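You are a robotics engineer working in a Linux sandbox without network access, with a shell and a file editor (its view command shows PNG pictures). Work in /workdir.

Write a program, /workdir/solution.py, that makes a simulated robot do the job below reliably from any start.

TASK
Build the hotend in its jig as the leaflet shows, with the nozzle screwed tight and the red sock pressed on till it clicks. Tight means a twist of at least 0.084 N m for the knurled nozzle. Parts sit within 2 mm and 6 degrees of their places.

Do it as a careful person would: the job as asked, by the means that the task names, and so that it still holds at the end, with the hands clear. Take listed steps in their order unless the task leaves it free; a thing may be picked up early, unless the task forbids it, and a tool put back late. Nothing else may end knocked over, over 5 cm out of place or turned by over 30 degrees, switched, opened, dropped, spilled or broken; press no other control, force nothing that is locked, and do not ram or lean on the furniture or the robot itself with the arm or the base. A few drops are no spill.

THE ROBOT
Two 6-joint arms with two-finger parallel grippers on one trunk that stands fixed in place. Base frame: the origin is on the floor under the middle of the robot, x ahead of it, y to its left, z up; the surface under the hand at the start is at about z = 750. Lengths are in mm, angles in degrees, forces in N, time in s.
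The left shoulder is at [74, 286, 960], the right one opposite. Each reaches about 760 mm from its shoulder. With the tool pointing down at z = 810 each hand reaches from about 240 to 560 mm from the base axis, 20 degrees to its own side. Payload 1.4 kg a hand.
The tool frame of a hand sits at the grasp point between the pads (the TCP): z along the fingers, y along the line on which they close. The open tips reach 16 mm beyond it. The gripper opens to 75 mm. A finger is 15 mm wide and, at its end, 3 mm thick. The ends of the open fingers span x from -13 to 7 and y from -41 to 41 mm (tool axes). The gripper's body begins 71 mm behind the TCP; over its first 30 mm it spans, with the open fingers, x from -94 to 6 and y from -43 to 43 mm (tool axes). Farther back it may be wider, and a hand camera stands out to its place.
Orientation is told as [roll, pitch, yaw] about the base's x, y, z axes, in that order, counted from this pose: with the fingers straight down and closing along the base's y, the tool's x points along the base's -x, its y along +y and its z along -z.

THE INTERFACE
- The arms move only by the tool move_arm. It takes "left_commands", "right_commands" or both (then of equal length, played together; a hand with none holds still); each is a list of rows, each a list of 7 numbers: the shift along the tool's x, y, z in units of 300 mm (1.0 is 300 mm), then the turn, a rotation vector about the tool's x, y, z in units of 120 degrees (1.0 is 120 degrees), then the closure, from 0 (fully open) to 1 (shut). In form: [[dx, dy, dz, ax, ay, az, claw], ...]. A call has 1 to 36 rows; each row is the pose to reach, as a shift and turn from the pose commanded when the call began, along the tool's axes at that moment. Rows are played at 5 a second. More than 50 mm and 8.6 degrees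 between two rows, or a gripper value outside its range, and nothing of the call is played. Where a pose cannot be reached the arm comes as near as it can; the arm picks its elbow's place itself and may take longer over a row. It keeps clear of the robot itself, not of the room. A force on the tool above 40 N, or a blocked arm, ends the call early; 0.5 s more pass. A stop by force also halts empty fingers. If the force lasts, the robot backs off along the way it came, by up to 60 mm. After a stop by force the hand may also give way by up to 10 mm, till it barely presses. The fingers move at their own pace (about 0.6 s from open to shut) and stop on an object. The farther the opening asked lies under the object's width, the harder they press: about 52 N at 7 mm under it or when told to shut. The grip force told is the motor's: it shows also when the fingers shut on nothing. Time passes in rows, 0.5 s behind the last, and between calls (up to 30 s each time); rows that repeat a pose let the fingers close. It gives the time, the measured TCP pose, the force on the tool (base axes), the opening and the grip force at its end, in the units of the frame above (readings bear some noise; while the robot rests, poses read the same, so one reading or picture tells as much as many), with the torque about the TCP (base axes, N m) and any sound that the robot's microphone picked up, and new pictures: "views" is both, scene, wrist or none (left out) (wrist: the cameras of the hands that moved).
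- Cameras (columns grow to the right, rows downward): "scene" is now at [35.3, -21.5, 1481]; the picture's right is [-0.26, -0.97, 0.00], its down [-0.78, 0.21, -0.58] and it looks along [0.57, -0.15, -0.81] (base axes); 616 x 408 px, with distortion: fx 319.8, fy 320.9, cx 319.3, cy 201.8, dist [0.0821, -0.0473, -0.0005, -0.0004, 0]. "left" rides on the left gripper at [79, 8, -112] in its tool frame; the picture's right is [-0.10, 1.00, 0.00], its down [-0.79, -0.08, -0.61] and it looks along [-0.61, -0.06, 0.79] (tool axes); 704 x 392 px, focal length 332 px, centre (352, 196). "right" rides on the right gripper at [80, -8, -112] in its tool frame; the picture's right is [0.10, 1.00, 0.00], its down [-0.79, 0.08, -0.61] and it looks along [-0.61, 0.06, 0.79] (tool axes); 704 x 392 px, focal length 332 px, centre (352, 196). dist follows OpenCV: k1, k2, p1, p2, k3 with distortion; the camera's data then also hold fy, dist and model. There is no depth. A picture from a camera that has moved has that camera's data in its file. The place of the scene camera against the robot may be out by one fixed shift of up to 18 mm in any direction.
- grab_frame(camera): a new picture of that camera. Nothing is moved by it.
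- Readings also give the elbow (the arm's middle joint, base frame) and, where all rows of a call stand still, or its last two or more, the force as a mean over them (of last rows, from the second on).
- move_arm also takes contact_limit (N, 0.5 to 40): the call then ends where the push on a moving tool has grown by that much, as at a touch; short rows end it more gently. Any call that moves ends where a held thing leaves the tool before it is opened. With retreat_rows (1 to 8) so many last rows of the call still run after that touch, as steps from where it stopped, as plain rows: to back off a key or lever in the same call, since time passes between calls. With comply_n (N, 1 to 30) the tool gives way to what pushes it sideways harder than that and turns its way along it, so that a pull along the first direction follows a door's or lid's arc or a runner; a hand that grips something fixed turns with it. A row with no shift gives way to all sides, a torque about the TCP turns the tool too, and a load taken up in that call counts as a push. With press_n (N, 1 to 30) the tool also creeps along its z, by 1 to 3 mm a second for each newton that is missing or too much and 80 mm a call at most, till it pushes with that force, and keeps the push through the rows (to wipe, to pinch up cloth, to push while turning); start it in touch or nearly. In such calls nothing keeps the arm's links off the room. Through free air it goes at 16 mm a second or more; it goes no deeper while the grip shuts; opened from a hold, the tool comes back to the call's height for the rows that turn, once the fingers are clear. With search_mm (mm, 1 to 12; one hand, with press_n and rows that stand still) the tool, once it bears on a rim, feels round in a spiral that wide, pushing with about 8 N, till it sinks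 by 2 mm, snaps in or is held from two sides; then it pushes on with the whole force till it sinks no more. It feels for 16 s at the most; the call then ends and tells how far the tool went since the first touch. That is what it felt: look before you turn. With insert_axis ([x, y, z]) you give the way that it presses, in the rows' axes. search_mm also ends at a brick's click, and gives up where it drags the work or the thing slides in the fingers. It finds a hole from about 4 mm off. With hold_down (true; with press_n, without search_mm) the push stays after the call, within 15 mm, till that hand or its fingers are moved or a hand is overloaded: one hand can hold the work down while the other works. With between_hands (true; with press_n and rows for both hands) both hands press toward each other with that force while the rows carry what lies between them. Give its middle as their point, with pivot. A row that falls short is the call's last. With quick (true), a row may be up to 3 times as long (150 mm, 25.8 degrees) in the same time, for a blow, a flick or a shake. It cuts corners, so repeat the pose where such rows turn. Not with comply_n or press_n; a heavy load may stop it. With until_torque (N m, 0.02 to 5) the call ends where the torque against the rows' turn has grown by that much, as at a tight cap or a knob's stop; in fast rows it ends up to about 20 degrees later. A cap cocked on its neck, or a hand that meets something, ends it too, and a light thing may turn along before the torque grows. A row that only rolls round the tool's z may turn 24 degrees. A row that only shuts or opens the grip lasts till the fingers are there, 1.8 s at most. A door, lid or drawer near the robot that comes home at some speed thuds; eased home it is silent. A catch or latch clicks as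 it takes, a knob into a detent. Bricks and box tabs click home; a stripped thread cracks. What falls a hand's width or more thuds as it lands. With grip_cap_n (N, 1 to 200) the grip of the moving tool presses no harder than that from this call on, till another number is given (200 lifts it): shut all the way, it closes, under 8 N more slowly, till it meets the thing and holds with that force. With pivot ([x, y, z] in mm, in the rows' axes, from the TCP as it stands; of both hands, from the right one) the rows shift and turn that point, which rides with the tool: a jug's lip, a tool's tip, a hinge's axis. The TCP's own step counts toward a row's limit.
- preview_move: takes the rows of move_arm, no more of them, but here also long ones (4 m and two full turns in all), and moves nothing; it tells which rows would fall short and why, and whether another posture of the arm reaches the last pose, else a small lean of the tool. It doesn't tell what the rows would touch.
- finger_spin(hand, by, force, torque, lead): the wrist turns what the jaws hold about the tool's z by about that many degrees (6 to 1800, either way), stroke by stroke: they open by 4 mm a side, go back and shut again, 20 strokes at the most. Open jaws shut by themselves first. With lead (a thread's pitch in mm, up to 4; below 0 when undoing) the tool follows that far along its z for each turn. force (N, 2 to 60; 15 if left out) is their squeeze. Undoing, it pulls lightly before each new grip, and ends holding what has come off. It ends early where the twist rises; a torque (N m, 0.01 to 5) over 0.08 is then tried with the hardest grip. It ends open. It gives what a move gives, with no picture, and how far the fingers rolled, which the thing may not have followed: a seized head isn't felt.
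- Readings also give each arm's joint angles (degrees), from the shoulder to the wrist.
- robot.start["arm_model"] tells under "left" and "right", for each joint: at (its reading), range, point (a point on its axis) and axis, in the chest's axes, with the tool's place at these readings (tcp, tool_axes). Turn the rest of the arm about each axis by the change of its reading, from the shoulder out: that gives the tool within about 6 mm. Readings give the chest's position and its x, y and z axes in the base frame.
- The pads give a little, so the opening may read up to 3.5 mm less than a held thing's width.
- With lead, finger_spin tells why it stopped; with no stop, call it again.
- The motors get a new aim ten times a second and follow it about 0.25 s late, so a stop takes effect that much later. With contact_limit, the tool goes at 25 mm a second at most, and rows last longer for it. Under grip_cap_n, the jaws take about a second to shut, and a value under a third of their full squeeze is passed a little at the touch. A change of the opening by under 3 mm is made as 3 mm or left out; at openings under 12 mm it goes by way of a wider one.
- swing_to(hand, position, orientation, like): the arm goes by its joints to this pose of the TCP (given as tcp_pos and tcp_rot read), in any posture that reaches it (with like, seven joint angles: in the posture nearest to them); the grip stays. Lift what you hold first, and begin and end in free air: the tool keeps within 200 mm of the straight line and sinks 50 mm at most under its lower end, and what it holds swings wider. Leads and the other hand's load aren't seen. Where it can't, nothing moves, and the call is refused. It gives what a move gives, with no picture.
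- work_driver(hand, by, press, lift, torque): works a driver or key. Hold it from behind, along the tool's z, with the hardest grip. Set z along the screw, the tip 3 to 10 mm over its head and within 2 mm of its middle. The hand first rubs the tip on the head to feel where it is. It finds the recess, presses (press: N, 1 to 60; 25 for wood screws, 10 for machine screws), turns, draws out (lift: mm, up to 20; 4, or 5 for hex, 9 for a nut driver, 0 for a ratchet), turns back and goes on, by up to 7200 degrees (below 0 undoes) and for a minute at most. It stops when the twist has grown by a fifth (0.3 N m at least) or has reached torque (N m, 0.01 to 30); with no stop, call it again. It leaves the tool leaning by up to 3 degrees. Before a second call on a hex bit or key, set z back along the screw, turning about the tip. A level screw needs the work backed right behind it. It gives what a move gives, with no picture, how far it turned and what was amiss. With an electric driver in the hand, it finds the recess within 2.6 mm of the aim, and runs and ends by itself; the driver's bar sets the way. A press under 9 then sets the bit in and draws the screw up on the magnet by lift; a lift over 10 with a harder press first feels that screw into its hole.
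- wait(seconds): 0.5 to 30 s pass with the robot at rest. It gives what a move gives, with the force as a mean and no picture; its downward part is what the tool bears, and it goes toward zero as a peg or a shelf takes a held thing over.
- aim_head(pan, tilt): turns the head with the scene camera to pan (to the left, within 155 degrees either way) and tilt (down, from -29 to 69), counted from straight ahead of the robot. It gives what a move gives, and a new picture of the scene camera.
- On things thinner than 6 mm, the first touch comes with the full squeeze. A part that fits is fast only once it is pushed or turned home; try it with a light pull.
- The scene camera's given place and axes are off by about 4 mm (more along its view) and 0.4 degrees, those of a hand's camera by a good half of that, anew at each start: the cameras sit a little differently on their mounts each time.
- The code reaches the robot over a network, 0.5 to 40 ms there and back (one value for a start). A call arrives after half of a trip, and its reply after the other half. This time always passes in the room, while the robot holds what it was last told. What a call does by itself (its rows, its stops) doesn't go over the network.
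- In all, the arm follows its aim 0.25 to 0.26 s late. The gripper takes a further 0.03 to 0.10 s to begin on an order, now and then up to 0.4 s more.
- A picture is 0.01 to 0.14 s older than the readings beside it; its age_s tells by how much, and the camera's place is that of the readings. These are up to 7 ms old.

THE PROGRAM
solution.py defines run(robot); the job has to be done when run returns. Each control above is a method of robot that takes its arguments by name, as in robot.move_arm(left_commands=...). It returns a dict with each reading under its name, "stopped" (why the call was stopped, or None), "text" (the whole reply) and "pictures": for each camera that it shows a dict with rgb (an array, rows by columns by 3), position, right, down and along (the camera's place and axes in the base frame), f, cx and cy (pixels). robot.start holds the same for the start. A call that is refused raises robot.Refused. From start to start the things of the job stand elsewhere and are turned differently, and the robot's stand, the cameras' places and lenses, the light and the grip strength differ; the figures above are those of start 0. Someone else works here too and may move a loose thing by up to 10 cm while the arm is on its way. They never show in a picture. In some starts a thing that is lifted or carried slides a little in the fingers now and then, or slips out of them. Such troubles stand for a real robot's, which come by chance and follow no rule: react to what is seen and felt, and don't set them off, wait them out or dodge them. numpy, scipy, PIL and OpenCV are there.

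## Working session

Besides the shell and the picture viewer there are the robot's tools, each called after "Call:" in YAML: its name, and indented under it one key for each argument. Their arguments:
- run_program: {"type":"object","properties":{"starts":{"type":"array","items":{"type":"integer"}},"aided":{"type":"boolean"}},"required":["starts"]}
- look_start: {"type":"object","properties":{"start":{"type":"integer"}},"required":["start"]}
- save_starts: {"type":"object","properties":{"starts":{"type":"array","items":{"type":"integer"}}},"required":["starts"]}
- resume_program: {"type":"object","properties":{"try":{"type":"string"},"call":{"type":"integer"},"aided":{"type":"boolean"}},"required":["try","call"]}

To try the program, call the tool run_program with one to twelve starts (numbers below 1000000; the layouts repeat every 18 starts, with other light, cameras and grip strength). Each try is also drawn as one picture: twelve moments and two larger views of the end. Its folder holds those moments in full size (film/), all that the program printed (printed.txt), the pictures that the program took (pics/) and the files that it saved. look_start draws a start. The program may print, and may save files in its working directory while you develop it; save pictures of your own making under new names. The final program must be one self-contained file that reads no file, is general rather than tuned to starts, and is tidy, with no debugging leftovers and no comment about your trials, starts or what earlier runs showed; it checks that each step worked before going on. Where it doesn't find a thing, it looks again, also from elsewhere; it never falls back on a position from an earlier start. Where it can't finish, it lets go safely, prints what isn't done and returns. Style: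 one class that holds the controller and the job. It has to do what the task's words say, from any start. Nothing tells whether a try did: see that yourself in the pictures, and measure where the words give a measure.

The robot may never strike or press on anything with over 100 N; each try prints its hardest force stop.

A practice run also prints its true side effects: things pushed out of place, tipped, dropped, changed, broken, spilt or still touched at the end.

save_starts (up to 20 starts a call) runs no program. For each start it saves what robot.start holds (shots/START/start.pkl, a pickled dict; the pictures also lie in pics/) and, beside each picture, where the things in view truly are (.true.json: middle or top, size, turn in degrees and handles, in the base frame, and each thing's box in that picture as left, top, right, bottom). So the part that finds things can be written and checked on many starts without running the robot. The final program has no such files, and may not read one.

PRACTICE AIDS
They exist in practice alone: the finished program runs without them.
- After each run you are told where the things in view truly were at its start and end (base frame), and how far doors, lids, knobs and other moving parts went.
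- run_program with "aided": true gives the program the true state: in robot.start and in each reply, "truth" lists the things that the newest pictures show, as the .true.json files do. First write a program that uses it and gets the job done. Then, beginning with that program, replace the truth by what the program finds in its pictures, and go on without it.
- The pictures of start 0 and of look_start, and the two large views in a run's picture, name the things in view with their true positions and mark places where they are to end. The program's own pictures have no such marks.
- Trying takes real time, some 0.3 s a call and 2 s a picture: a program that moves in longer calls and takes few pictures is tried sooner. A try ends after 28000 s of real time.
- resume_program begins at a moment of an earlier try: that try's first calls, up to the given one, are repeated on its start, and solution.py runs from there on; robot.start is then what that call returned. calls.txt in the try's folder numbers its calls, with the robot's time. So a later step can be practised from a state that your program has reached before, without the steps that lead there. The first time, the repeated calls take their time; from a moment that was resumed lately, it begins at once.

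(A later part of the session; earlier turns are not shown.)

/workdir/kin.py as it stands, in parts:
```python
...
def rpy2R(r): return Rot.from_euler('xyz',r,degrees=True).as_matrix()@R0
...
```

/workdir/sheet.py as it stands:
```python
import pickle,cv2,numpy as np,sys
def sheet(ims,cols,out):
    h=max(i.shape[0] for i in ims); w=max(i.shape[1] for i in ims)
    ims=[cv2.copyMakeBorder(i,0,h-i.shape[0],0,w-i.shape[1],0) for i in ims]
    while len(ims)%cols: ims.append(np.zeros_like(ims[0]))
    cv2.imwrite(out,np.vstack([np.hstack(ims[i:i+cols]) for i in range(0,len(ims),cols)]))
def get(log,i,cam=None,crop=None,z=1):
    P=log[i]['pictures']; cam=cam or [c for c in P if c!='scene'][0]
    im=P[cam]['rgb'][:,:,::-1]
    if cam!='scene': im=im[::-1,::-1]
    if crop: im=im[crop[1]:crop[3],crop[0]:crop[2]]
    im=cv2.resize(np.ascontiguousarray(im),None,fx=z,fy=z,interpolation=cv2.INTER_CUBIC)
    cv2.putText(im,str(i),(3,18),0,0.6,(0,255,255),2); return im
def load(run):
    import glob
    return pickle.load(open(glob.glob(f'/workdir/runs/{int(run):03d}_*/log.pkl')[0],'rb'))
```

```bash
cd /workdir
sed -i 's/def load(run):/def load(run,s="*"):/; s/{int(run):03d}_\*/{int(run):03d}_start{s}/' sheet.py
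cat > an1.py <<'E'
from sheet import *; from kin import *
np.set_printoptions(precision=2,suppress=True,linewidth=200)
for s in (2,5,14):
    L=load(5,s); st=L[0]
    for h in ('right','left'):
        a=Arm(st['arm_model'][h],np.array(st['chest position']))
        prev=None; X=[]
        for i,r in enumerate(L[2:],2):
            q0=np.array(r[h+'_joint angles'])[IDX]
            qc,_=a.ik(*r['cmd'][h],q0); qm,_=a.ik(np.array(r[h+'_tcp_pos']),rpy2R(r[h+'_tcp_rot']),q0)
            if prev is not None and np.abs(qc-prev).max()>0.01:
                if s==2 and r['tag']=='fine' and (i<32 or 60<i<75): print(i,'dcmd',qc-prev,'err',qm-qc,'e',np.array(r[h+'_tcp_pos'])-r['cmd'][h][0])
                if r['tag']=='cal': X.append(np.r_[qc-prev,qm-qc])
            prev=qc
        X=np.array(X)
        print(s,h)
        for j in range(6):
            p=X[X[:,j]>4,6+j]; n=X[X[:,j]<-4,6+j]
            print('   j',j,'up %.2f+-%.2f  down %.2f+-%.2f'%(np.median(p),p.std(),np.median(n),n.std()))
E
python3 an1.py
```

```text
4 dcmd [-0.08  0.4  -0.63  0.23 -0.01 -0.08] err [-0.4  -0.57  0.85  0.01 -0.33 -0.3 ] e [-3.2 -2.9  0.3]
5 dcmd [-0.08  0.4  -0.64  0.23 -0.01 -0.08] err [-0.31 -0.65  0.83 -0.19 -0.32 -0.21] e [-2.3 -2.   0.8]
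6 dcmd [-0.08  0.4  -0.64  0.23 -0.01 -0.08] err [-0.21 -0.6   0.76 -0.37 -0.31 -0.11] e [-1.5 -1.   0.7]
7 dcmd [-0.08  0.41 -0.65  0.24 -0.01 -0.08] err [-0.21 -0.76  0.89 -0.44 -0.3  -0.11] e [-1.6 -1.1  1.2]
8 dcmd [-0.08  0.41 -0.65  0.24 -0.01 -0.08] err [-0.15 -0.56  0.47 -0.22 -0.29  0.05] e [-0.7 -0.3  1.6]
9 dcmd [-0.08  0.41 -0.66  0.25 -0.01 -0.08] err [-0.13 -0.65  0.82 -0.48 -0.29  0.07] e [-1.4 -0.4  0.8]
10 dcmd [-0.08  0.42 -0.67  0.25 -0.01 -0.08] err [-0.04 -0.55  0.5  -0.25 -0.28  0.16] e [-0.9  0.4  1.5]
11 dcmd [ 0.08 -0.41  0.66 -0.25  0.01  0.08] err [-0.1  -0.16 -0.15  0.   -0.28  0.1 ] e [1.  0.5 1.6]
12 dcmd [ 0.08 -0.41  0.66 -0.25  0.01  0.08] err [-0.15  0.25 -0.79  0.23 -0.29  0.05] e [2.9 0.7 1.5]
13 dcmd [ 0.08 -0.41  0.65 -0.25  0.01  0.08] err [-0.15  0.65 -0.83  0.37 -0.31 -0.05] e [ 1.9  0.4 -0.8]
14 dcmd [ 0.08 -0.41  0.64 -0.24  0.01  0.08] err [-0.23  0.91 -0.41  0.29 -0.33 -0.13] e [-0.3 -0.8 -4. ]
15 dcmd [ 0.08 -0.41  0.64 -0.24  0.01  0.08] err [-0.31  0.87 -0.23  0.25 -0.34 -0.21] e [-0.9 -1.5 -4.4]
16 dcmd [ 0.08 -0.4   0.64 -0.23  0.01  0.08] err [-0.34  0.95 -0.55  0.49 -0.34 -0.23] e [-0.2 -1.5 -3.6]
17 dcmd [ 0.08 -0.4   0.63 -0.23  0.01  0.08] err [-0.31  0.86 -0.38  0.31 -0.34 -0.2 ] e [-0.3 -1.3 -3.7]
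18 dcmd [ 0.08 -0.4   0.63 -0.23  0.01  0.08] err [-0.27  0.94 -0.44  0.39 -0.35 -0.26] e [-0.5 -1.1 -3.9]
19 dcmd [ 0.08 -0.4   0.62 -0.22  0.01  0.08] err [-0.34  0.86 -0.39  0.32 -0.34 -0.24] e [-0.2 -1.5 -3.6]
20 dcmd [ 0.08 -0.4   0.62 -0.22  0.01  0.08] err [-0.33  1.17 -0.81  0.53 -0.35 -0.22] e [ 0.7 -1.1 -3.8]
21 dcmd [ 0.08 -0.4   0.61 -0.22  0.01  0.08] err [-0.28  1.08 -0.66  0.47 -0.34 -0.18] e [ 0.2 -0.9 -3.8]
22 dcmd [ 0.09 -0.4   0.61 -0.21  0.01  0.09] err [-0.28  1.07 -0.81  0.63 -0.34 -0.17] e [ 0.4 -0.8 -3.1]
23 dcmd [ 0.09 -0.39  0.6  -0.21  0.01  0.09] err [-0.2   1.03 -0.77  0.53 -0.34 -0.1 ] e [ 0.5 -0.2 -3. ]
24 dcmd [ 0.09 -0.39  0.6  -0.21  0.01  0.09] err [-0.29  1.18 -0.96  0.67 -0.35 -0.19] e [ 0.9 -0.7 -3.1]
25 dcmd [-0.09  0.39 -0.6   0.21 -0.01 -0.09] err [-0.22  0.8  -0.38  0.47 -0.34 -0.12] e [-1.  -0.8 -3.1]
26 dcmd [-0.09  0.39 -0.6   0.21 -0.01 -0.09] err [-0.18  0.36  0.23  0.2  -0.33 -0.07] e [-2.6 -1.  -2.9]
27 dcmd [-0.09  0.39 -0.61  0.21 -0.01 -0.08] err [-0.12  0.04  0.26  0.08 -0.31  0.08] e [-1.9 -0.4 -1.2]
28 dcmd [-0.09  0.4  -0.61  0.21 -0.01 -0.09] err [-0.05 -0.33  0.19  0.03 -0.28  0.15] e [-0.8  0.4  1.3]
29 dcmd [-0.08  0.4  -0.62  0.22 -0.01 -0.08] err [ 0.01 -0.53  0.4  -0.07 -0.27  0.21] e [-1.3  0.7  1.7]
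30 dcmd [-0.08  0.4  -0.62  0.22 -0.01 -0.08] err [-0.01 -0.68  0.61 -0.25 -0.26  0.29] e [-1.5  0.5  1.7]
31 dcmd [-0.08  0.4  -0.63  0.22 -0.01 -0.08] err [ 0.03 -0.71  0.56 -0.15 -0.26  0.33] e [-1.6  0.8  2.2]
61 dcmd [ 0.   -0.14 -0.26  0.4   0.   -0.  ] err [-0.24  0.42  0.16 -0.09 -0.23 -0.14] e [-0.9 -1.3 -3.2]
62 dcmd [-0.   -0.14 -0.26  0.4  -0.    0.  ] err [-0.23  0.53  0.36 -0.29 -0.23 -0.23] e [-1.3 -1.4 -4.7]
63 dcmd [ 0.   -0.13 -0.27  0.4   0.    0.  ] err [-0.21  0.64  0.3  -0.15 -0.23 -0.1 ] e [-1.8 -1.3 -5.1]
64 dcmd [-0.   -0.13 -0.27  0.4  -0.    0.  ] err [-0.19  0.81  0.41 -0.32 -0.24 -0.19] e [-1.9 -1.3 -6.6]
65 dcmd [ 0.   -0.13 -0.28  0.4  -0.   -0.  ] err [-0.23  0.95  0.28 -0.14 -0.25 -0.23] e [-2.1 -1.6 -6.9]
66 dcmd [-0.   -0.13 -0.28  0.41  0.    0.  ] err [-0.24  0.86  0.48 -0.25 -0.25 -0.24] e [-2.5 -1.8 -7.2]
67 dcmd [-0.    0.13  0.28 -0.41  0.   -0.  ] err [-0.24  0.74  0.2   0.15 -0.25 -0.24] e [-2.5 -1.8 -5.2]
68 dcmd [-0.    0.13  0.28 -0.4   0.   -0.  ] err [-0.24  0.63 -0.11  0.57 -0.25 -0.24] e [-2.4 -1.8 -3.2]
69 dcmd [-0.    0.13  0.27 -0.4  -0.    0.  ] err [-0.17  0.51 -0.38  0.57 -0.22 -0.07] e [-0.9 -0.8 -1.4]
70 dcmd [-0.    0.13  0.27 -0.4   0.   -0.  ] err [-0.13  0.36 -0.58  0.62 -0.21 -0.03] e [ 0.1 -0.2  0.3]
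71 dcmd [ 0.    0.14  0.27 -0.4   0.   -0.  ] err [-0.11  0.29 -0.71  0.71 -0.21 -0.01] e [0.5 0.  1.2]
72 dcmd [-0.    0.14  0.26 -0.4   0.   -0.  ] err [-0.18  0.07 -0.63  0.55 -0.31 -0.08] e [1.1 0.  2.2]
73 dcmd [ 0.    0.14  0.25 -0.4   0.    0.  ] err [-0.12 -0.04 -0.64  0.57 -0.3  -0.02] e [1.2 0.4 2.9]
74 dcmd [ 0.    0.14  0.25 -0.4   0.   -0.  ] err [-0.17 -0.14 -0.74  0.57 -0.3  -0.07] e [2.  0.3 3.9]
2 right
   j 0 up -0.34+-0.11  down 0.21+-0.13
   j 1 up -0.71+-0.22  down 0.64+-0.46
   j 2 up -0.30+-0.43  down 0.57+-0.34
   j 3 up -0.34+-0.22  down 0.12+-0.41
   j 4 up -0.42+-0.35  down 0.31+-0.09
   j 5 up -0.46+-0.16  down 0.46+-0.13
2 left
   j 0 up -0.23+-0.08  down 0.18+-0.06
   j 1 up -0.93+-0.26  down 0.71+-0.11
   j 2 up -0.57+-0.55  down 0.94+-0.36
   j 3 up -0.41+-0.21  down 0.46+-0.44
   j 4 up -0.45+-0.15  down 0.44+-0.20
   j 5 up -0.49+-0.20  down 0.26+-0.11
5 right
   j 0 up -0.32+-0.18  down 0.23+-0.10
   j 1 up -0.63+-0.28  down 0.70+-0.38
   j 2 up -0.43+-0.58  down 0.33+-0.35
   j 3 up -0.24+-0.18  down 0.21+-0.45
   j 4 up -0.41+-0.33  down 0.37+-0.17
   j 5 up -0.50+-0.20  down 0.40+-0.17
5 left
   j 0 up -0.05+-0.14  down 0.21+-0.10
   j 1 up -0.68+-0.32  down 0.71+-0.62
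   j 2 up -0.26+-0.49  down 0.58+-0.66
   j 3 up -0.37+-0.42  down 0.14+-0.34
   j 4 up -0.26+-0.03  down 0.19+-0.08
   j 5 up -0.31+-0.19  down 0.42+-0.04
14 right
   j 0 up -0.32+-0.05  down 0.30+-0.07
   j 1 up -0.70+-0.18  down 0.61+-0.55
   j 2 up -0.20+-0.51  down 0.73+-0.37
   j 3 up -0.59+-0.18  down 0.24+-0.54
   j 4 up -0.45+-0.27  down 0.46+-0.16
   j 5 up -0.45+-0.13  down 0.44+-0.10
14 left
   j 0 up -0.25+-0.18  down 0.29+-0.05
   j 1 up -0.73+-0.23  down 0.70+-0.19
   j 2 up -0.53+-0.19  down 0.66+-0.31
   j 3 up -0.46+-0.24  down 0.48+-0.44
   j 4 up -0.33+-0.24  down 0.37+-0.19
   j 5 up -0.42+-0.15  down 0.29+-0.16
```

```bash
cd /workdir; python3 -c "
from sheet import *
L=load(5,2)
ims=[];seen=set()
for i,r in enumerate(L):
    if i and r.get('pictures'):
        h=list(r['pictures'])[0]; w=round(r[h+'_width']/15)
        if (h,w) not in seen and h=='right':
            seen.add((h,w)); print(i,h,r[h+'_width']); ims.append((255*(get(L,i,crop=(130,0,610,290),z=1.3)/255.)**0.6).astype('uint8'))
im=cv2.imread('runs/004_start0/film/11_96s.png') 
sheet(ims,3,'v/a.png')
"; ls runs/004_start0/film
```

```text
88 right 75.0
90 right 15.3
92 right 0.0
95 right 30.4
97 right 52.5
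00_0s.png
01_10s.png
02_16s.png
03_26s.png
04_35s.png
05_46s.png
06_52s.png
07_66s.png
08_73s.png
09_83s.png
10_89s.png
11_96s.png
```

View /workdir/v/a.png

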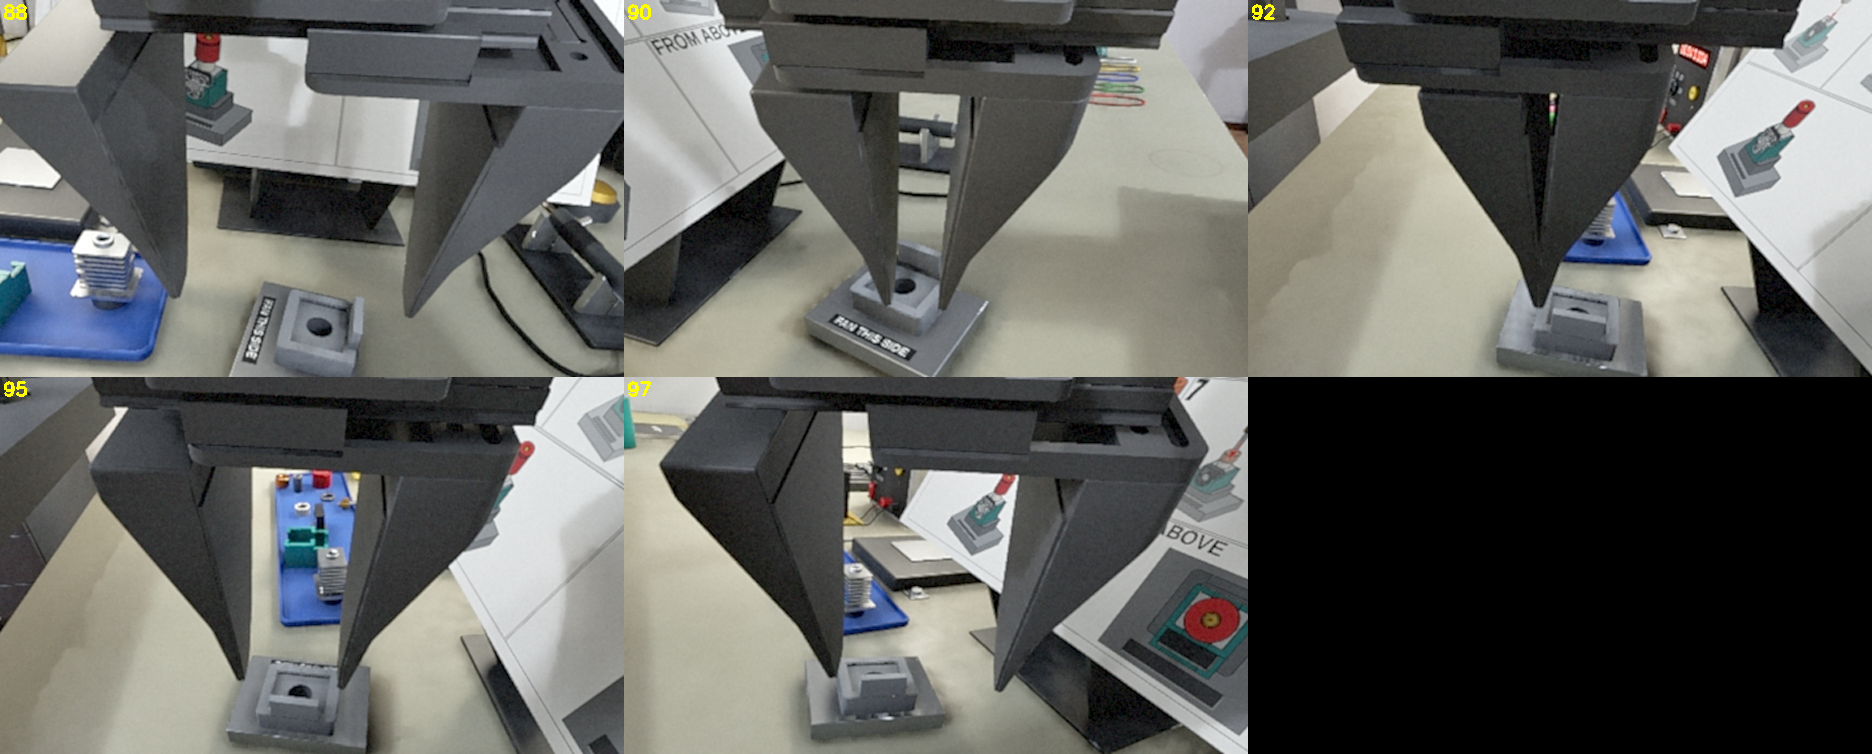

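```bash
cd /workdir; cat > geo.py <<'E'
import cv2
import numpy as np
from scipy.spatial.transform import Rotation

X, Y, Z = np.eye(3)


def turn(axis, degrees):
    return Rotation.from_rotvec(np.asarray(axis, float) * np.radians(degrees)).as_matrix()


def rotvec(rotation):
    return Rotation.from_matrix(rotation).as_rotvec()


def frame(position=(0, 0, 0), rotation=np.eye(3)):
    pose = np.eye(4)
    pose[:3, :3], pose[:3, 3] = rotation, position
    return pose


def inverse(pose):
    return frame(-pose[:3, :3].T @ pose[:3, 3], pose[:3, :3].T)


def apply(pose, points):
    return np.asarray(points) @ pose[:3, :3].T + pose[:3, 3]


def nudged(pose, step):
    """The pose shifted by step[:3] and turned about its own origin by step[3:] (radians), in outer axes."""
    return frame(pose[:3, 3] + step[:3], Rotation.from_rotvec(step[3:]).as_matrix() @ pose[:3, :3])


def offset(pose, other):
    """The step that nudges `other` into `pose`."""
    return np.r_[pose[:3, 3] - other[:3, 3], rotvec(pose[:3, :3] @ other[:3, :3].T)]


def unit(vectors):
    vectors = np.asarray(vectors, float)
    return vectors / np.maximum(np.linalg.norm(vectors, axis=-1, keepdims=True), 1e-9)


def circle(radius, z, y=0.0, count=24):
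    angles = (np.arange(count) + 0.5) * 2 * np.pi / count
    radius = radius * 1.005
    return np.c_[radius * np.cos(angles), y + radius * np.sin(angles), np.full(count, z)]


def oblong(length, width, z, y=0.0, corner=0.0):
    if not corner:
        return np.array([[a * length / 2, y + b * width / 2, z] for a, b in ((1, 1), (-1, 1), (-1, -1), (1, -1))])
    angles = np.radians([0, 30, 60, 90])
    centres = oblong(length - 2 * corner, width - 2 * corner, z, y)
    return np.array([centre + corner * np.array([np.cos(a + k * np.pi / 2), np.sin(a + k * np.pi / 2), 0])
                     for k, centre in enumerate(centres) for a in angles])


def capped(*loops):
    """The loops of a solid: those given, with both ends closed."""
    return [np.broadcast_to(loops[0].mean(0), loops[0].shape), *loops, np.broadcast_to(loops[-1].mean(0), loops[0].shape)]


def slab(length, width, low, high, y=0.0, corner=0.0):
    return capped(oblong(length, width, low, y, corner), oblong(length, width, high, y, corner))


def lathe(*profile, y=0.0, count=24):
    return [circle(radius, z, y, count) for radius, z in profile]


class Shape:
    """A body made of skins, each a (material, loops) pair with quadrangles between its successive loops."""

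    def __init__(self, *skins):
        triangles, materials, edges, normals = [], [], [], []
        for material, loops in skins:
            here = np.array(loops, float)
            ahead = np.roll(here, -1, 1)
            a, b, c, d = here[:-1], ahead[:-1], ahead[1:], here[1:]
            normal = unit(np.cross(c - a, d - b))
            both = np.concatenate([np.stack([a, b, c], 2), np.stack([a, c, d], 2)]).reshape(-1, 3, 3)
            both = both[np.linalg.norm(np.cross(both[:, 1] - both[:, 0], both[:, 2] - both[:, 0]), axis=1) > 1e-6]
            triangles.append(both)
            materials += [material] * len(both)
            before = np.concatenate([-normal[:1], normal])
            after = np.concatenate([normal, -normal[-1:]])
            edges += [np.stack([here, ahead], 2), np.stack([a, d], 2)]
            normals += [np.stack([before, after], 2), np.stack([np.roll(normal, 1, 1), normal], 2)]
        self.triangles, self.materials = np.concatenate(triangles), np.array(materials)
        edges, normals = (np.concatenate([part.reshape(-1, 2, 3) for part in parts]) for parts in (edges, normals))
        bend = (normals[:, 0] * normals[:, 1]).sum(1)
        real = (np.linalg.norm(edges[:, 1] - edges[:, 0], axis=1) > 1e-6) & (bend < 0.9999)
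        self.edges, self.normals, self.sharp = edges[real], normals[real], bend[real] < 0.8
        self.corners = np.unique(self.triangles.reshape(-1, 3).round(2), axis=0)


def cast(triangles, rays):
    """Depth and index of the first triangle (camera frame) met by each ray (x, y, 1)."""
    a, b, c = triangles.transpose(1, 0, 2)
    sides = np.stack([np.cross(b, c), np.cross(c, a), np.cross(a, b)])
    volume = (a * sides[0]).sum(1)
    sides = (sides / np.where(np.abs(volume) < 1e-9, 1e-9, volume)[:, None]).transpose(0, 2, 1)
    u, v, w = rays @ sides[0], rays @ sides[1], rays @ sides[2]
    nearness = (u + v + w) * (np.minimum(np.minimum(u, v), w) >= 0)
    index = nearness.argmax(1)
    return 1 / np.maximum(nearness[np.arange(len(rays)), index], 1e-6), index
E
cat > vis0.py <<'E'
"offline helpers for measuring shapes"
from geo import *
class Pic:
    def __init__(s,p):
        s.rgb=p['rgb']; s.im=np.sqrt(p['rgb'].astype(np.float32)+4)*16; s.f=p['f']; s.c=np.array([p['cx'],p['cy']])-0.5
        s.pose=frame(p['position'],Rotation.from_matrix(np.array([p['right'],p['down'],p['along']]).T).as_matrix())
        s.im=p['rgb'].astype(np.float32)
    def px(s,P): return P[...,:2]/P[...,2:]*s.f+s.c
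def samples(pic,shape,T,others=(),step=3.):
    "T: object in camera frame"
    E=apply(T,shape.edges); N=shape.normals@T[:3,:3].T
    side=(N*E[:,:1]).sum(2); keep=np.nonzero((shape.sharp|(side[:,0]*side[:,1]<0))&(E[:,:,2].min(1)>20))[0]
    uv=pic.px(E[keep]); L=np.linalg.norm(uv[:,1]-uv[:,0],axis=1)
    cum=np.cumsum(L); at=np.arange(step/2,cum[-1],step); k=np.searchsorted(cum,at); t=1-(cum[k]-at)/L[k]
    idx=keep[k]; P=E[idx,0]+t[:,None]*(E[idx,1]-E[idx,0]); tang=unit(uv[k,1]-uv[k,0]); n=tang[:,::-1]*[1,-1]
    u=pic.px(P); ok=(u>3).all(1)&(u<np.array(pic.im.shape[1::-1])-4).all(1)
    idx,t,P,n=idx[ok],t[ok],P[ok],n[ok]
    tri=np.concatenate([apply(T,shape.triangles)]+[apply(To,o.triangles) for o,To in others]); mat=np.concatenate([shape.materials]+[o.materials for o,_ in others])
    nor=unit(np.cross(tri[:,1]-tri[:,0],tri[:,2]-tri[:,0]))
    ray=P/P[:,2:]; sh=np.c_[n,np.zeros(len(n))]*0.04/pic.f
    d1,i1=cast(tri,ray+sh); d2,i2=cast(tri,ray-sh)
    vis=np.minimum(d1,d2)>P[:,2]-0.3
    dif=(np.abs(d1-d2)>0.8)|(np.abs((nor[i1]*nor[i2]).sum(1))<0.85)|(mat[i1]!=mat[i2])
    ok=vis&dif
    return idx[ok],t[ok],n[ok]
def pts(shape,idx,t): return shape.edges[idx,0]+t[:,None]*(shape.edges[idx,1]-shape.edges[idx,0])
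def search(pic,u,n,R,sig):
    s=np.arange(-R-1,R+1.01,0.5); tg=n[:,::-1]*[1,-1]; prof=0
    for a in(-1,0,1):
        g=(u[:,None]+s[None,:,None]*n[:,None]+a*tg[:,None]).astype(np.float32)
        prof=prof+cv2.remap(pic.im,g[...,0],g[...,1],cv2.INTER_CUBIC,borderMode=cv2.BORDER_REPLICATE)/3
    G=np.linalg.norm(prof[:,2:]-prof[:,:-2],axis=2); s=s[1:-1]
    m=G[:,1:-1]; pk=(m>=G[:,:-2])&(m>G[:,2:])
    pos=s[1:-1]+0.5*np.clip((G[:,2:]-G[:,:-2])/np.maximum(2*(2*m-G[:,2:]-G[:,:-2]),1e-6),-.5,.5)
    q=m*m/(m*m+15**2)
    sc=pk*q*np.exp(-pos**2/2/sig**2); k=sc.argmax(1); r=np.arange(len(u))
    return pos[r,k],q[r,k]*pk[r,k]
def jac(pic,P,n,origin):
    g=np.c_[n,-(n*P[:,:2]/P[:,2:]).sum(1)]*pic.f/P[:,2:]
    return g,np.c_[g,np.cross(P-origin,g)]
def fit(pic,shape,T,others=(),sigs=(8,6,4,3,2,1.5,1,1,.7,.7),prior=None):
    T0=T
    for k,sig in enumerate(sigs):
        if k%3==0: idx,t,n=samples(pic,shape,T,others)
        P=apply(T,pts(shape,idx,t)); r,q=search(pic,pic.px(P),n,int(2*sig+1),sig)
        g,J=jac(pic,P,n,T[:3,3]); x=np.zeros(6); Pi=np.diag([1/30**2]*3+[1/0.1**2]*3) if prior is None else prior
        for _ in range(4):
            e=r-J@x; w=q/(1+(e/(0.6*sig))**2)**2/sig**2*0.3
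            H=J.T@(J*w[:,None]); x=np.linalg.solve(H+Pi,J.T@(w*r)-Pi@offset(T,T0))
        T=nudged(T,x)
    return T,float(np.mean(q*np.exp(-e**2/2/0.6**2))),H
def draw(pic,items,z=4,pad=25,others=(),gamma=0.8):
    U=[pic.px(apply(T,pts(sh,*samples(pic,sh,T,[o for o in items if o[0] is not sh]+list(others),1.5)[:2]))) for sh,T in items]
    A=np.concatenate(U); lo=np.maximum(A.min(0)-pad,0).astype(int); hi=(A.max(0)+pad).astype(int)
    im=cv2.resize((255*(pic.rgb[lo[1]:hi[1],lo[0]:hi[0],::-1]/255.)**gamma).astype(np.uint8),None,fx=z,fy=z,interpolation=cv2.INTER_CUBIC)
    for u,c in zip(U,[(0,255,255),(255,0,255),(0,255,0),(255,255,0),(0,128,255)]*3):
        for p in (u-lo+0.5)*z-0.5: cv2.circle(im,(int(p[0]*8),int(p[1]*8)),6,c,-1,cv2.LINE_AA,3)
    return np.ascontiguousarray(im[::-1,::-1])
def coarse(pic,shape,T,R=40,others=()):
    "shift in the picture that best matches oriented edges"
    idx,t,n=samples(pic,shape,T,others,3); u=np.round(pic.px(apply(T,pts(shape,idx,t)))).astype(int)
    g=cv2.GaussianBlur(pic.im,(0,0),1.); gx=cv2.Sobel(g,-1,1,0)/8; gy=cv2.Sobel(g,-1,0,1)/8
    M=[]
    for a in np.arange(12)*np.pi/12:
        m=np.linalg.norm(gx*np.cos(a)+gy*np.sin(a),axis=2); o=np.linalg.norm(-gx*np.sin(a)+gy*np.cos(a),axis=2)
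        m=np.maximum(m-o,0); M.append(np.pad(cv2.dilate(m/(m+4),np.ones((3,3))),R))
    b=np.round(np.arctan2(n[:,1],n[:,0])/np.pi*12).astype(int)%12
    S=sum(M[k][p[1]:p[1]+2*R+1,p[0]:p[0]+2*R+1] for k,p in zip(b,u))/len(u)
    y,x=np.unravel_index(S.argmax(),S.shape); d=np.array([x-R,y-R])/pic.f
    c=T[:3,3]; c2=unit(c/c[2]+np.r_[d,0]); Rr=Rotation.from_rotvec(np.cross(unit(c),c2)).as_matrix()
    return frame(rotation=Rr)@T,S.max()
def bundle(views,make,par,free,rounds=(1.5,1,1,.7,.7,.5),fixed_pose=False):
    "views: list of [pic,T,others]; refine shape parameters"
    par=dict(par); first=dict(par)
    for sig in rounds:
        sh=make(**par); D=[make(**{**par,k:par[k]+0.01}) for k in free]; m=len(free); A=np.zeros((m,m)); b=np.zeros(m)
        for v in views:
            pic,T,oth=v; T,sc,_=fit(pic,sh,T,oth,(sig,sig)); v[1]=T
            idx,t,n=samples(pic,sh,T,oth,2); P0=pts(sh,idx,t); P=apply(T,P0); r,q=search(pic,pic.px(P),n,int(2*sig+1),sig)
            g,J=jac(pic,P,n,T[:3,3]); w=q/(1+(r/(0.8*sig))**2)**2
            K=np.array([(g*((pts(d,idx,t)-P0)@T[:3,:3].T)).sum(1)/0.01 if len(d.edges)==len(sh.edges) else 0*r for d in D]).T
            H=J.T@(J*w[:,None])+np.diag([1e-3]*3+[100]*3); Pj=np.linalg.solve(H,J.T*w); K=K-J@(Pj@K); r=r-J@(Pj@r)
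            A+=K.T@(K*w[:,None]); b+=K.T@(w*r)
        x=np.linalg.solve(A+np.eye(m)*2,b)
        for k,d in zip(free,x): par[k]+=d
    print({k:(round(par[k],2),round(float(s),2)) for k,s in zip(free,np.sqrt(np.diag(np.linalg.inv(A+np.eye(m)*0.01))))})
    return par
E
cat > m_jig.py <<'E'
from vis0 import *; from sheet import *
def jig(bl=90,bw=70,bh=12,kl=50,kw=44,kh=30,ky=4,kc=3,pl=37,pw=31,pz=26,py=4,hr=8,tl=28,tw=5,ty=24,tz=45,ll=58,lw=10,ly=-27):
    return Shape((0,slab(bl,bw,0,bh)),
      (1,[oblong(kl,kw,bh,ky,kc),oblong(kl,kw,kh,ky,kc),oblong(pl,pw,kh,py,.3),oblong(pl,pw,pz,py,.3),oblong(1,1,pz,py,.3)]),
      (2,lathe((hr,pz+.05),(0,pz+.05),y=py)),(1,slab(tl,tw,kh-1,tz,ty)),(2,slab(ll,lw,bh-1,bh+.1,ly)))
if __name__=='__main__':
    import inspect
    par={k:v.default for k,v in inspect.signature(jig).parameters.items()}
    L=load(4); V=[]; sh=jig(); ims=[]
    for i in range(14,20):
        pic=Pic(L[i]['pictures']['right']); T=inverse(pic.pose)@frame([517,-348,750],turn(Z,-83))
        T,s=coarse(pic,sh,T); T,sc,H=fit(pic,sh,T,sigs=(4,3,3,2,2,1.5)); V.append([pic,T,()]); print(i,s,sc)
    par=bundle(V,jig,par,[k for k in par if k not in('bl','bw')],rounds=(3,3,2,2,1.5,1.5,1,1,.7,.7))
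    sh=jig(**par)
    sheet([draw(v[0],[(sh,v[1])],3,5) for v in V],3,'v/a.png')
E
python3 m_jig.py
```

```text
14 0.6747961387462965 0.40957403501239625
15 0.5872763291089006 0.38318486169852417
16 0.6749003484694847 0.30749392126759706
17 0.6368488058621778 0.32573589712426226
18 0.6019779555016359 0.29937208736103915
19 0.6220844588327366 0.3517076501817402
{'bh': (np.float64(14.05), 0.1), 'kl': (np.float64(49.79), 0.08), 'kw': (np.float64(45.01), 0.15), 'kh': (np.float64(29.73), 0.12), 'ky': (np.float64(6.98), 0.08), 'kc': (np.float64(2.81), 0.26), 'pl': (np.float64(37.38), 0.12), 'pw': (np.float64(31.67), 0.12), 'pz': (np.float64(26.66), 0.13), 'py': (np.float64(7.31), 0.07), 'hr': (np.float64(8.03), 0.06), 'tl': (np.float64(30.04), 0.14), 'tw': (np.float64(4.61), 0.1), 'ty': (np.float64(27.15), 0.1), 'tz': (np.float64(43.74), 0.15), 'll': (np.float64(57.84), 0.16), 'lw': (np.float64(8.76), 0.05), 'ly': (np.float64(-27.3), 0.04)}
```

View /workdir/v/a.png

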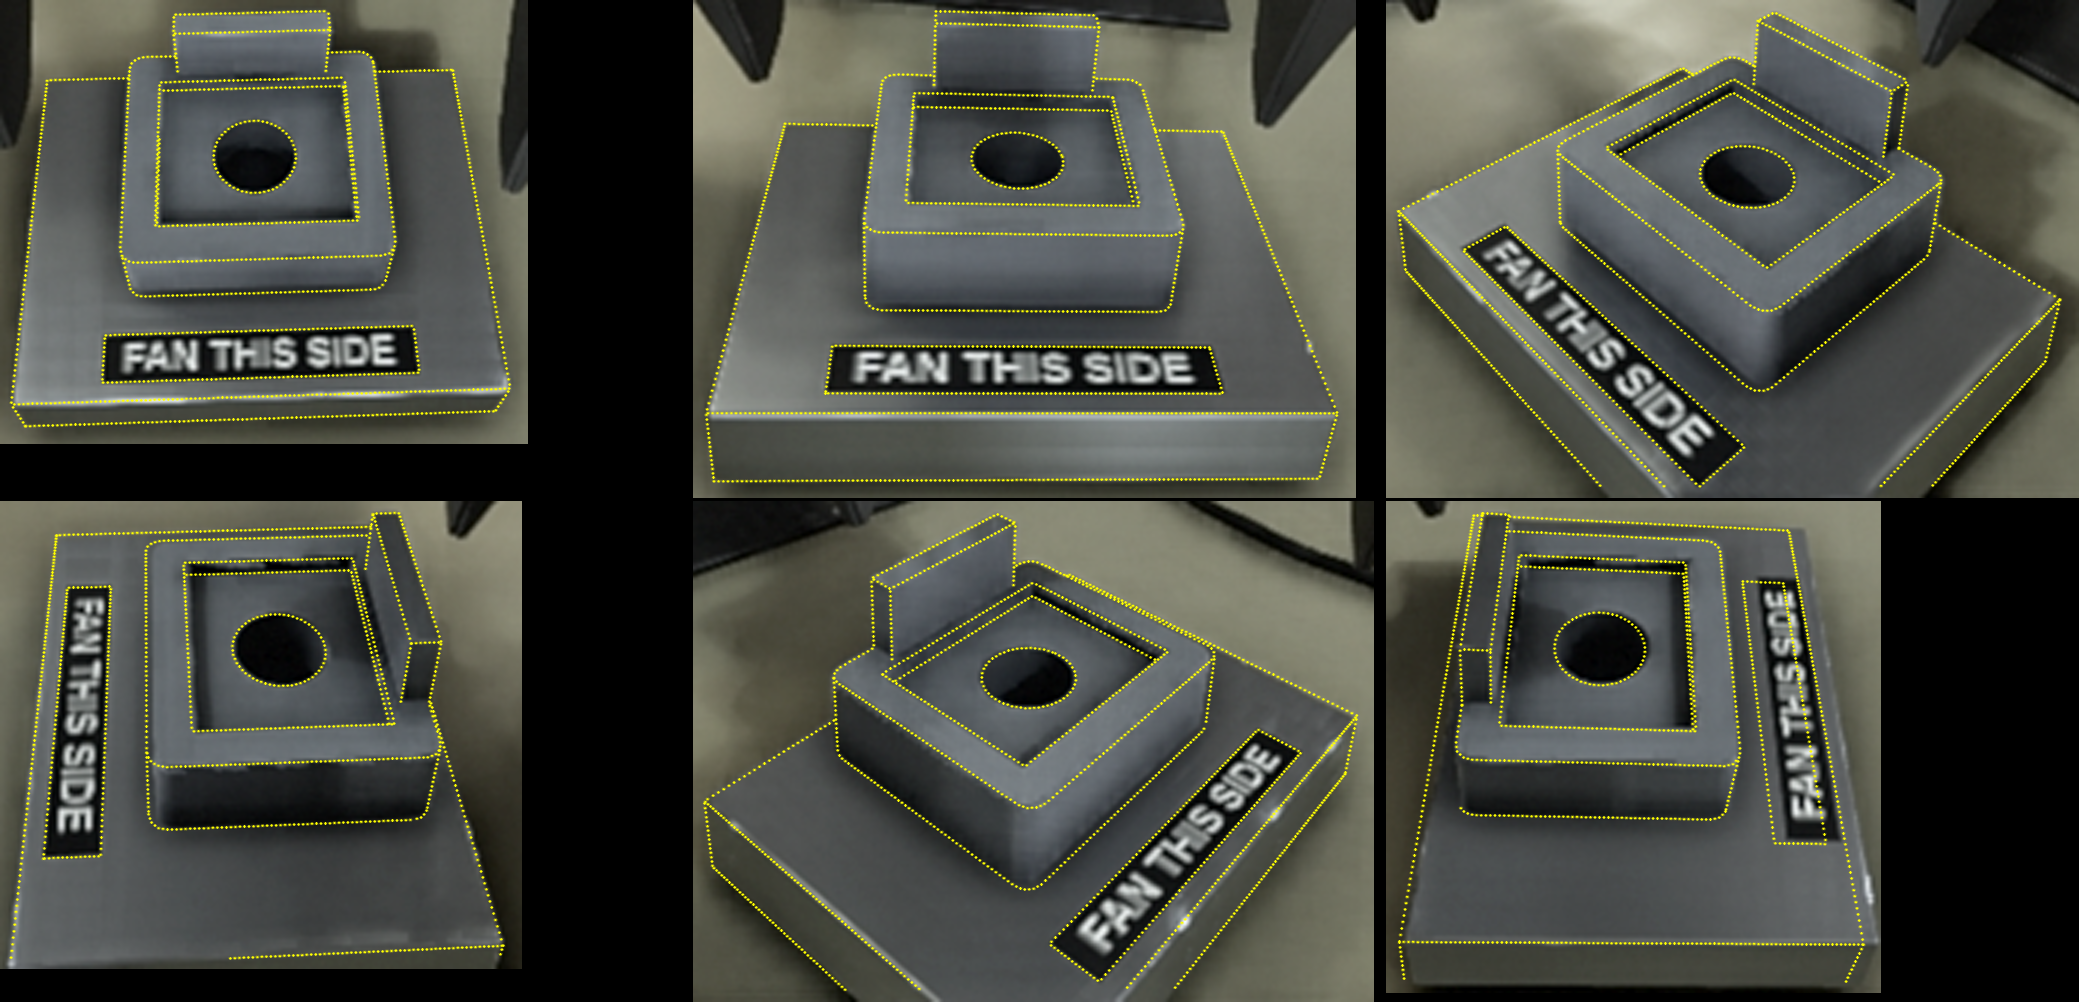

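```bash
cd /workdir; sed -i 's/print({k:(round(par\[k\],2),round(float(s),2)) for k,s in zip(free,np.sqrt(np.diag(np.linalg.inv(A+np.eye(m)\*0.01))))})/print(",".join("%s=%.2f"%(k,par[k]) for k in free),"| weak:",[k for k,s in zip(free,np.sqrt(np.diag(np.linalg.inv(A+np.eye(m)*0.01)))) if s>0.25])/' vis0.py
sed -i 's/^def jig(.*/def jig(bl=90,bw=70,bh=14,kl=50,kw=45,kh=30,ky=7,kc=3,pl=37.4,pw=31.6,pz=27,py=7,hr=8,tl=30,tw=4.6,ty=27.2,tz=44,ll=58,lw=8.8,ly=-27.3):/' m_jig.py
cat >> vis0.py <<'E'
def best(pic,sh,T,others=(),R=40,n=4,rng=np.random.default_rng(0)):
    out=[]
    for k in range(n):
        T1=T if k==0 else nudged(T,np.r_[unit(T[:3,3])*rng.normal()*6,rng.normal(size=3)*0.035])
        try:
            T1,s=coarse(pic,sh,T1,R,others); T1,sc,H=fit(pic,sh,T1,others,(3,3,2,2,1.5,1,1,.7,.7)); out.append((sc,k,T1,H))
        except Exception as e: pass
    return max(out) if out else (0,0,T,None)
E
cat > an2.py <<'E'
from m_jig import *; import inspect
par={k:v.default for k,v in inspect.signature(jig).parameters.items()}
sh=jig(); V=[]; meta=[]
for run,s in((4,0),(5,2),(5,5),(5,14)):
    L=load(run,s); t=[t for t in L[0]['truth'] if t['name']=='hotend jig'][0]; W=frame([*t['centre'][:2],750],turn(Z,t['yaw']))
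    for i,r in enumerate(L):
        if i and r['tag'] in('jig','cal') and 'right' in r['pictures']:
            pic=Pic(r['pictures']['right']); sc,k,T,H=best(pic,sh,inverse(pic.pose)@W)
            if sc>0.45: V.append([pic,T,()]); meta.append((run,s,i,W,sc))
            else: print('bad',s,i,sc)
par=bundle(V,jig,par,[k for k in par if k not in('bl','bw')],rounds=(1,.7,.7))
sh=jig(**par); out=[]
for v,m in zip(V,meta):
    T,sc,H=fit(v[0],sh,v[1],(),(.7,.7,.7)); out.append((*m[:4],sc,T,H,v[0].pose))
pickle.dump(out,open('jigfits.pkl','wb'))
np.set_printoptions(precision=1,suppress=True)
for run,s,i,W,sc,T,H,C in out:
    if s in(0,2):
        e=offset(W@inverse(T),C); print(s,i,'%.2f'%sc,e[:3],np.degrees(e[3:]),'obj',(C@T)[:3,3]-W[:3,3])
E
time python3 an2.py
```

```text
bh=13.89,kl=50.03,kw=45.03,kh=29.42,ky=7.45,kc=3.27,pl=37.02,pw=31.76,pz=26.53,py=7.47,hr=8.02,tl=29.93,tw=4.98,ty=27.42,tz=43.28,ll=57.97,lw=8.85,ly=-27.30 | weak: []
0 14 0.59 [-3.6  3.   6.9] [-0.8  0.8 -0.9] obj [ 6.1  1.2 -5.5]
0 15 0.61 [-6.8  5.6  1.9] [-0.5  1.6 -1.1] obj [10.2 -2.   1.9]
0 16 0.56 [-5.9 -0.9  3.2] [-0.5  1.9 -0.9] obj [8.9 3.4 0.7]
0 17 0.56 [ 0.6 -4.8  5.1] [-1.2  1.8 -0.8] obj [ 2.6  8.1 -2.6]
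0 18 0.55 [-3.5  7.   1.9] [-0.5  0.9 -1. ] obj [ 7.3 -4.3 -1. ]
0 19 0.58 [3.3 9.7 1.4] [-1.1  1.1 -0.5] obj [ 0.9 -6.5 -3.3]
2 88 0.60 [-2.   7.5 -6.1] [ 1.8 -2.  -3.8] obj [-2.4 -2.3  1.3]
2 89 0.57 [-15.8  -8.7  -3.6] [ 1.4 -1.3 -4.3] obj [-4.3  1.3 -0.6]
2 90 0.53 [10.7  7.4 -7.4] [-0.4 -2.3 -4.6] obj [-3.8  0.2  3.1]
2 91 0.51 [-12.4  -2.5  -3.2] [ 0.7 -0.4 -4.1] obj [-4.3  1.4  0.7]
2 92 0.52 [-12.   -7.8  -3.6] [ 1.4 -0.4 -3.9] obj [-3.7  6.4 -1.8]
2 93 0.61 [ 3.2  4.2 -1.3] [ 1.8 -1.5 -3.9] obj [-4.9 -2.3 -0.2]
2 94 0.59 [-2.7  6.4 -6.4] [ 2.1 -2.  -3.8] obj [-1.6 -2.6  1.9]
2 95 0.54 [-11.6  -1.1  -1.2] [-0.4 -1.  -4. ] obj [-6.1  2.6  2.8]
2 96 0.54 [-1.2  8.6 -3.4] [ 2.  -1.6 -3.7] obj [-3.  -1.4 -1.9]
2 97 0.58 [-9.2 -4.5 -1.7] [ 1.8 -0.3 -3.2] obj [-4.7  3.9 -5.7]
2 98 0.61 [ 1.1  6.2 -4.9] [ 0.2 -1.5 -3.9] obj [-4.  -0.3  2.4]
2 99 0.56 [-12.7  -4.1  -5.3] [ 1.3 -1.1 -3.8] obj [-3.9  0.1  1. ]
2 100 0.54 [ 7.7 11.9 -5.4] [ 0.4 -1.6 -4.7] obj [-0.5 -4.1  3.4]
2 101 0.59 [9.3 5.6 2.5] [-0.2  0.5 -4.1] obj [-3.8 -0.5 -2.1]
2 102 0.53 [-17.5  -7.4  -3.6] [ 1.  -2.4 -4.2] obj [-8.2  2.   0.9]
2 103 0.56 [-9.1  7.1 -2.7] [ 1.4 -1.2 -4. ] obj [-0.4  0.5 -3. ]
2 104 0.63 [11.5  8.7 -6. ] [ 0.5 -2.5 -4.7] obj [-3.  -3.5  4.1]
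2 105 0.50 [-10.8   1.   -4.2] [ 0.9 -1.3 -3.7] obj [-2.2 -1.7  1.3]
2 106 0.55 [-8.4  1.6  3.5] [ 2.4 -0.4 -3.4] obj [ 2.7  2.  -8. ]
2 107 0.54 [-13.7  -3.4  -1.5] [-0.3 -2.2 -4.2] obj [-4.7  1.4  3.9]
2 108 0.54 [ 0.7  7.2 -6.3] [ 0.5 -1.7 -4.1] obj [-5.7  1.1  2.4]
2 109 0.59 [-12.5   2.2  -5. ] [ 1.  -1.9 -4.2] obj [-2.7 -0.4  0.6]
2 110 0.60 [11.1  8.7 -8.9] [ 0.2 -2.8 -4.7] obj [-3.3 -2.9  5.8]
2 111 0.58 [-11.   -1.4  -3.7] [ 1.7 -0.9 -3.3] obj [-3.9  2.2 -4.5]
2 112 0.55 [-13.8   1.1  -2.2] [-0.1 -1.4 -4.5] obj [-5.7  2.1  1.6]
2 113 0.53 [-13.3  -3.3  -4.5] [ 1.1 -1.7 -4.2] obj [-1.5  0.8  1.5]
real	3m33.320s
user	3m8.735s
sys	0m39.136s
```

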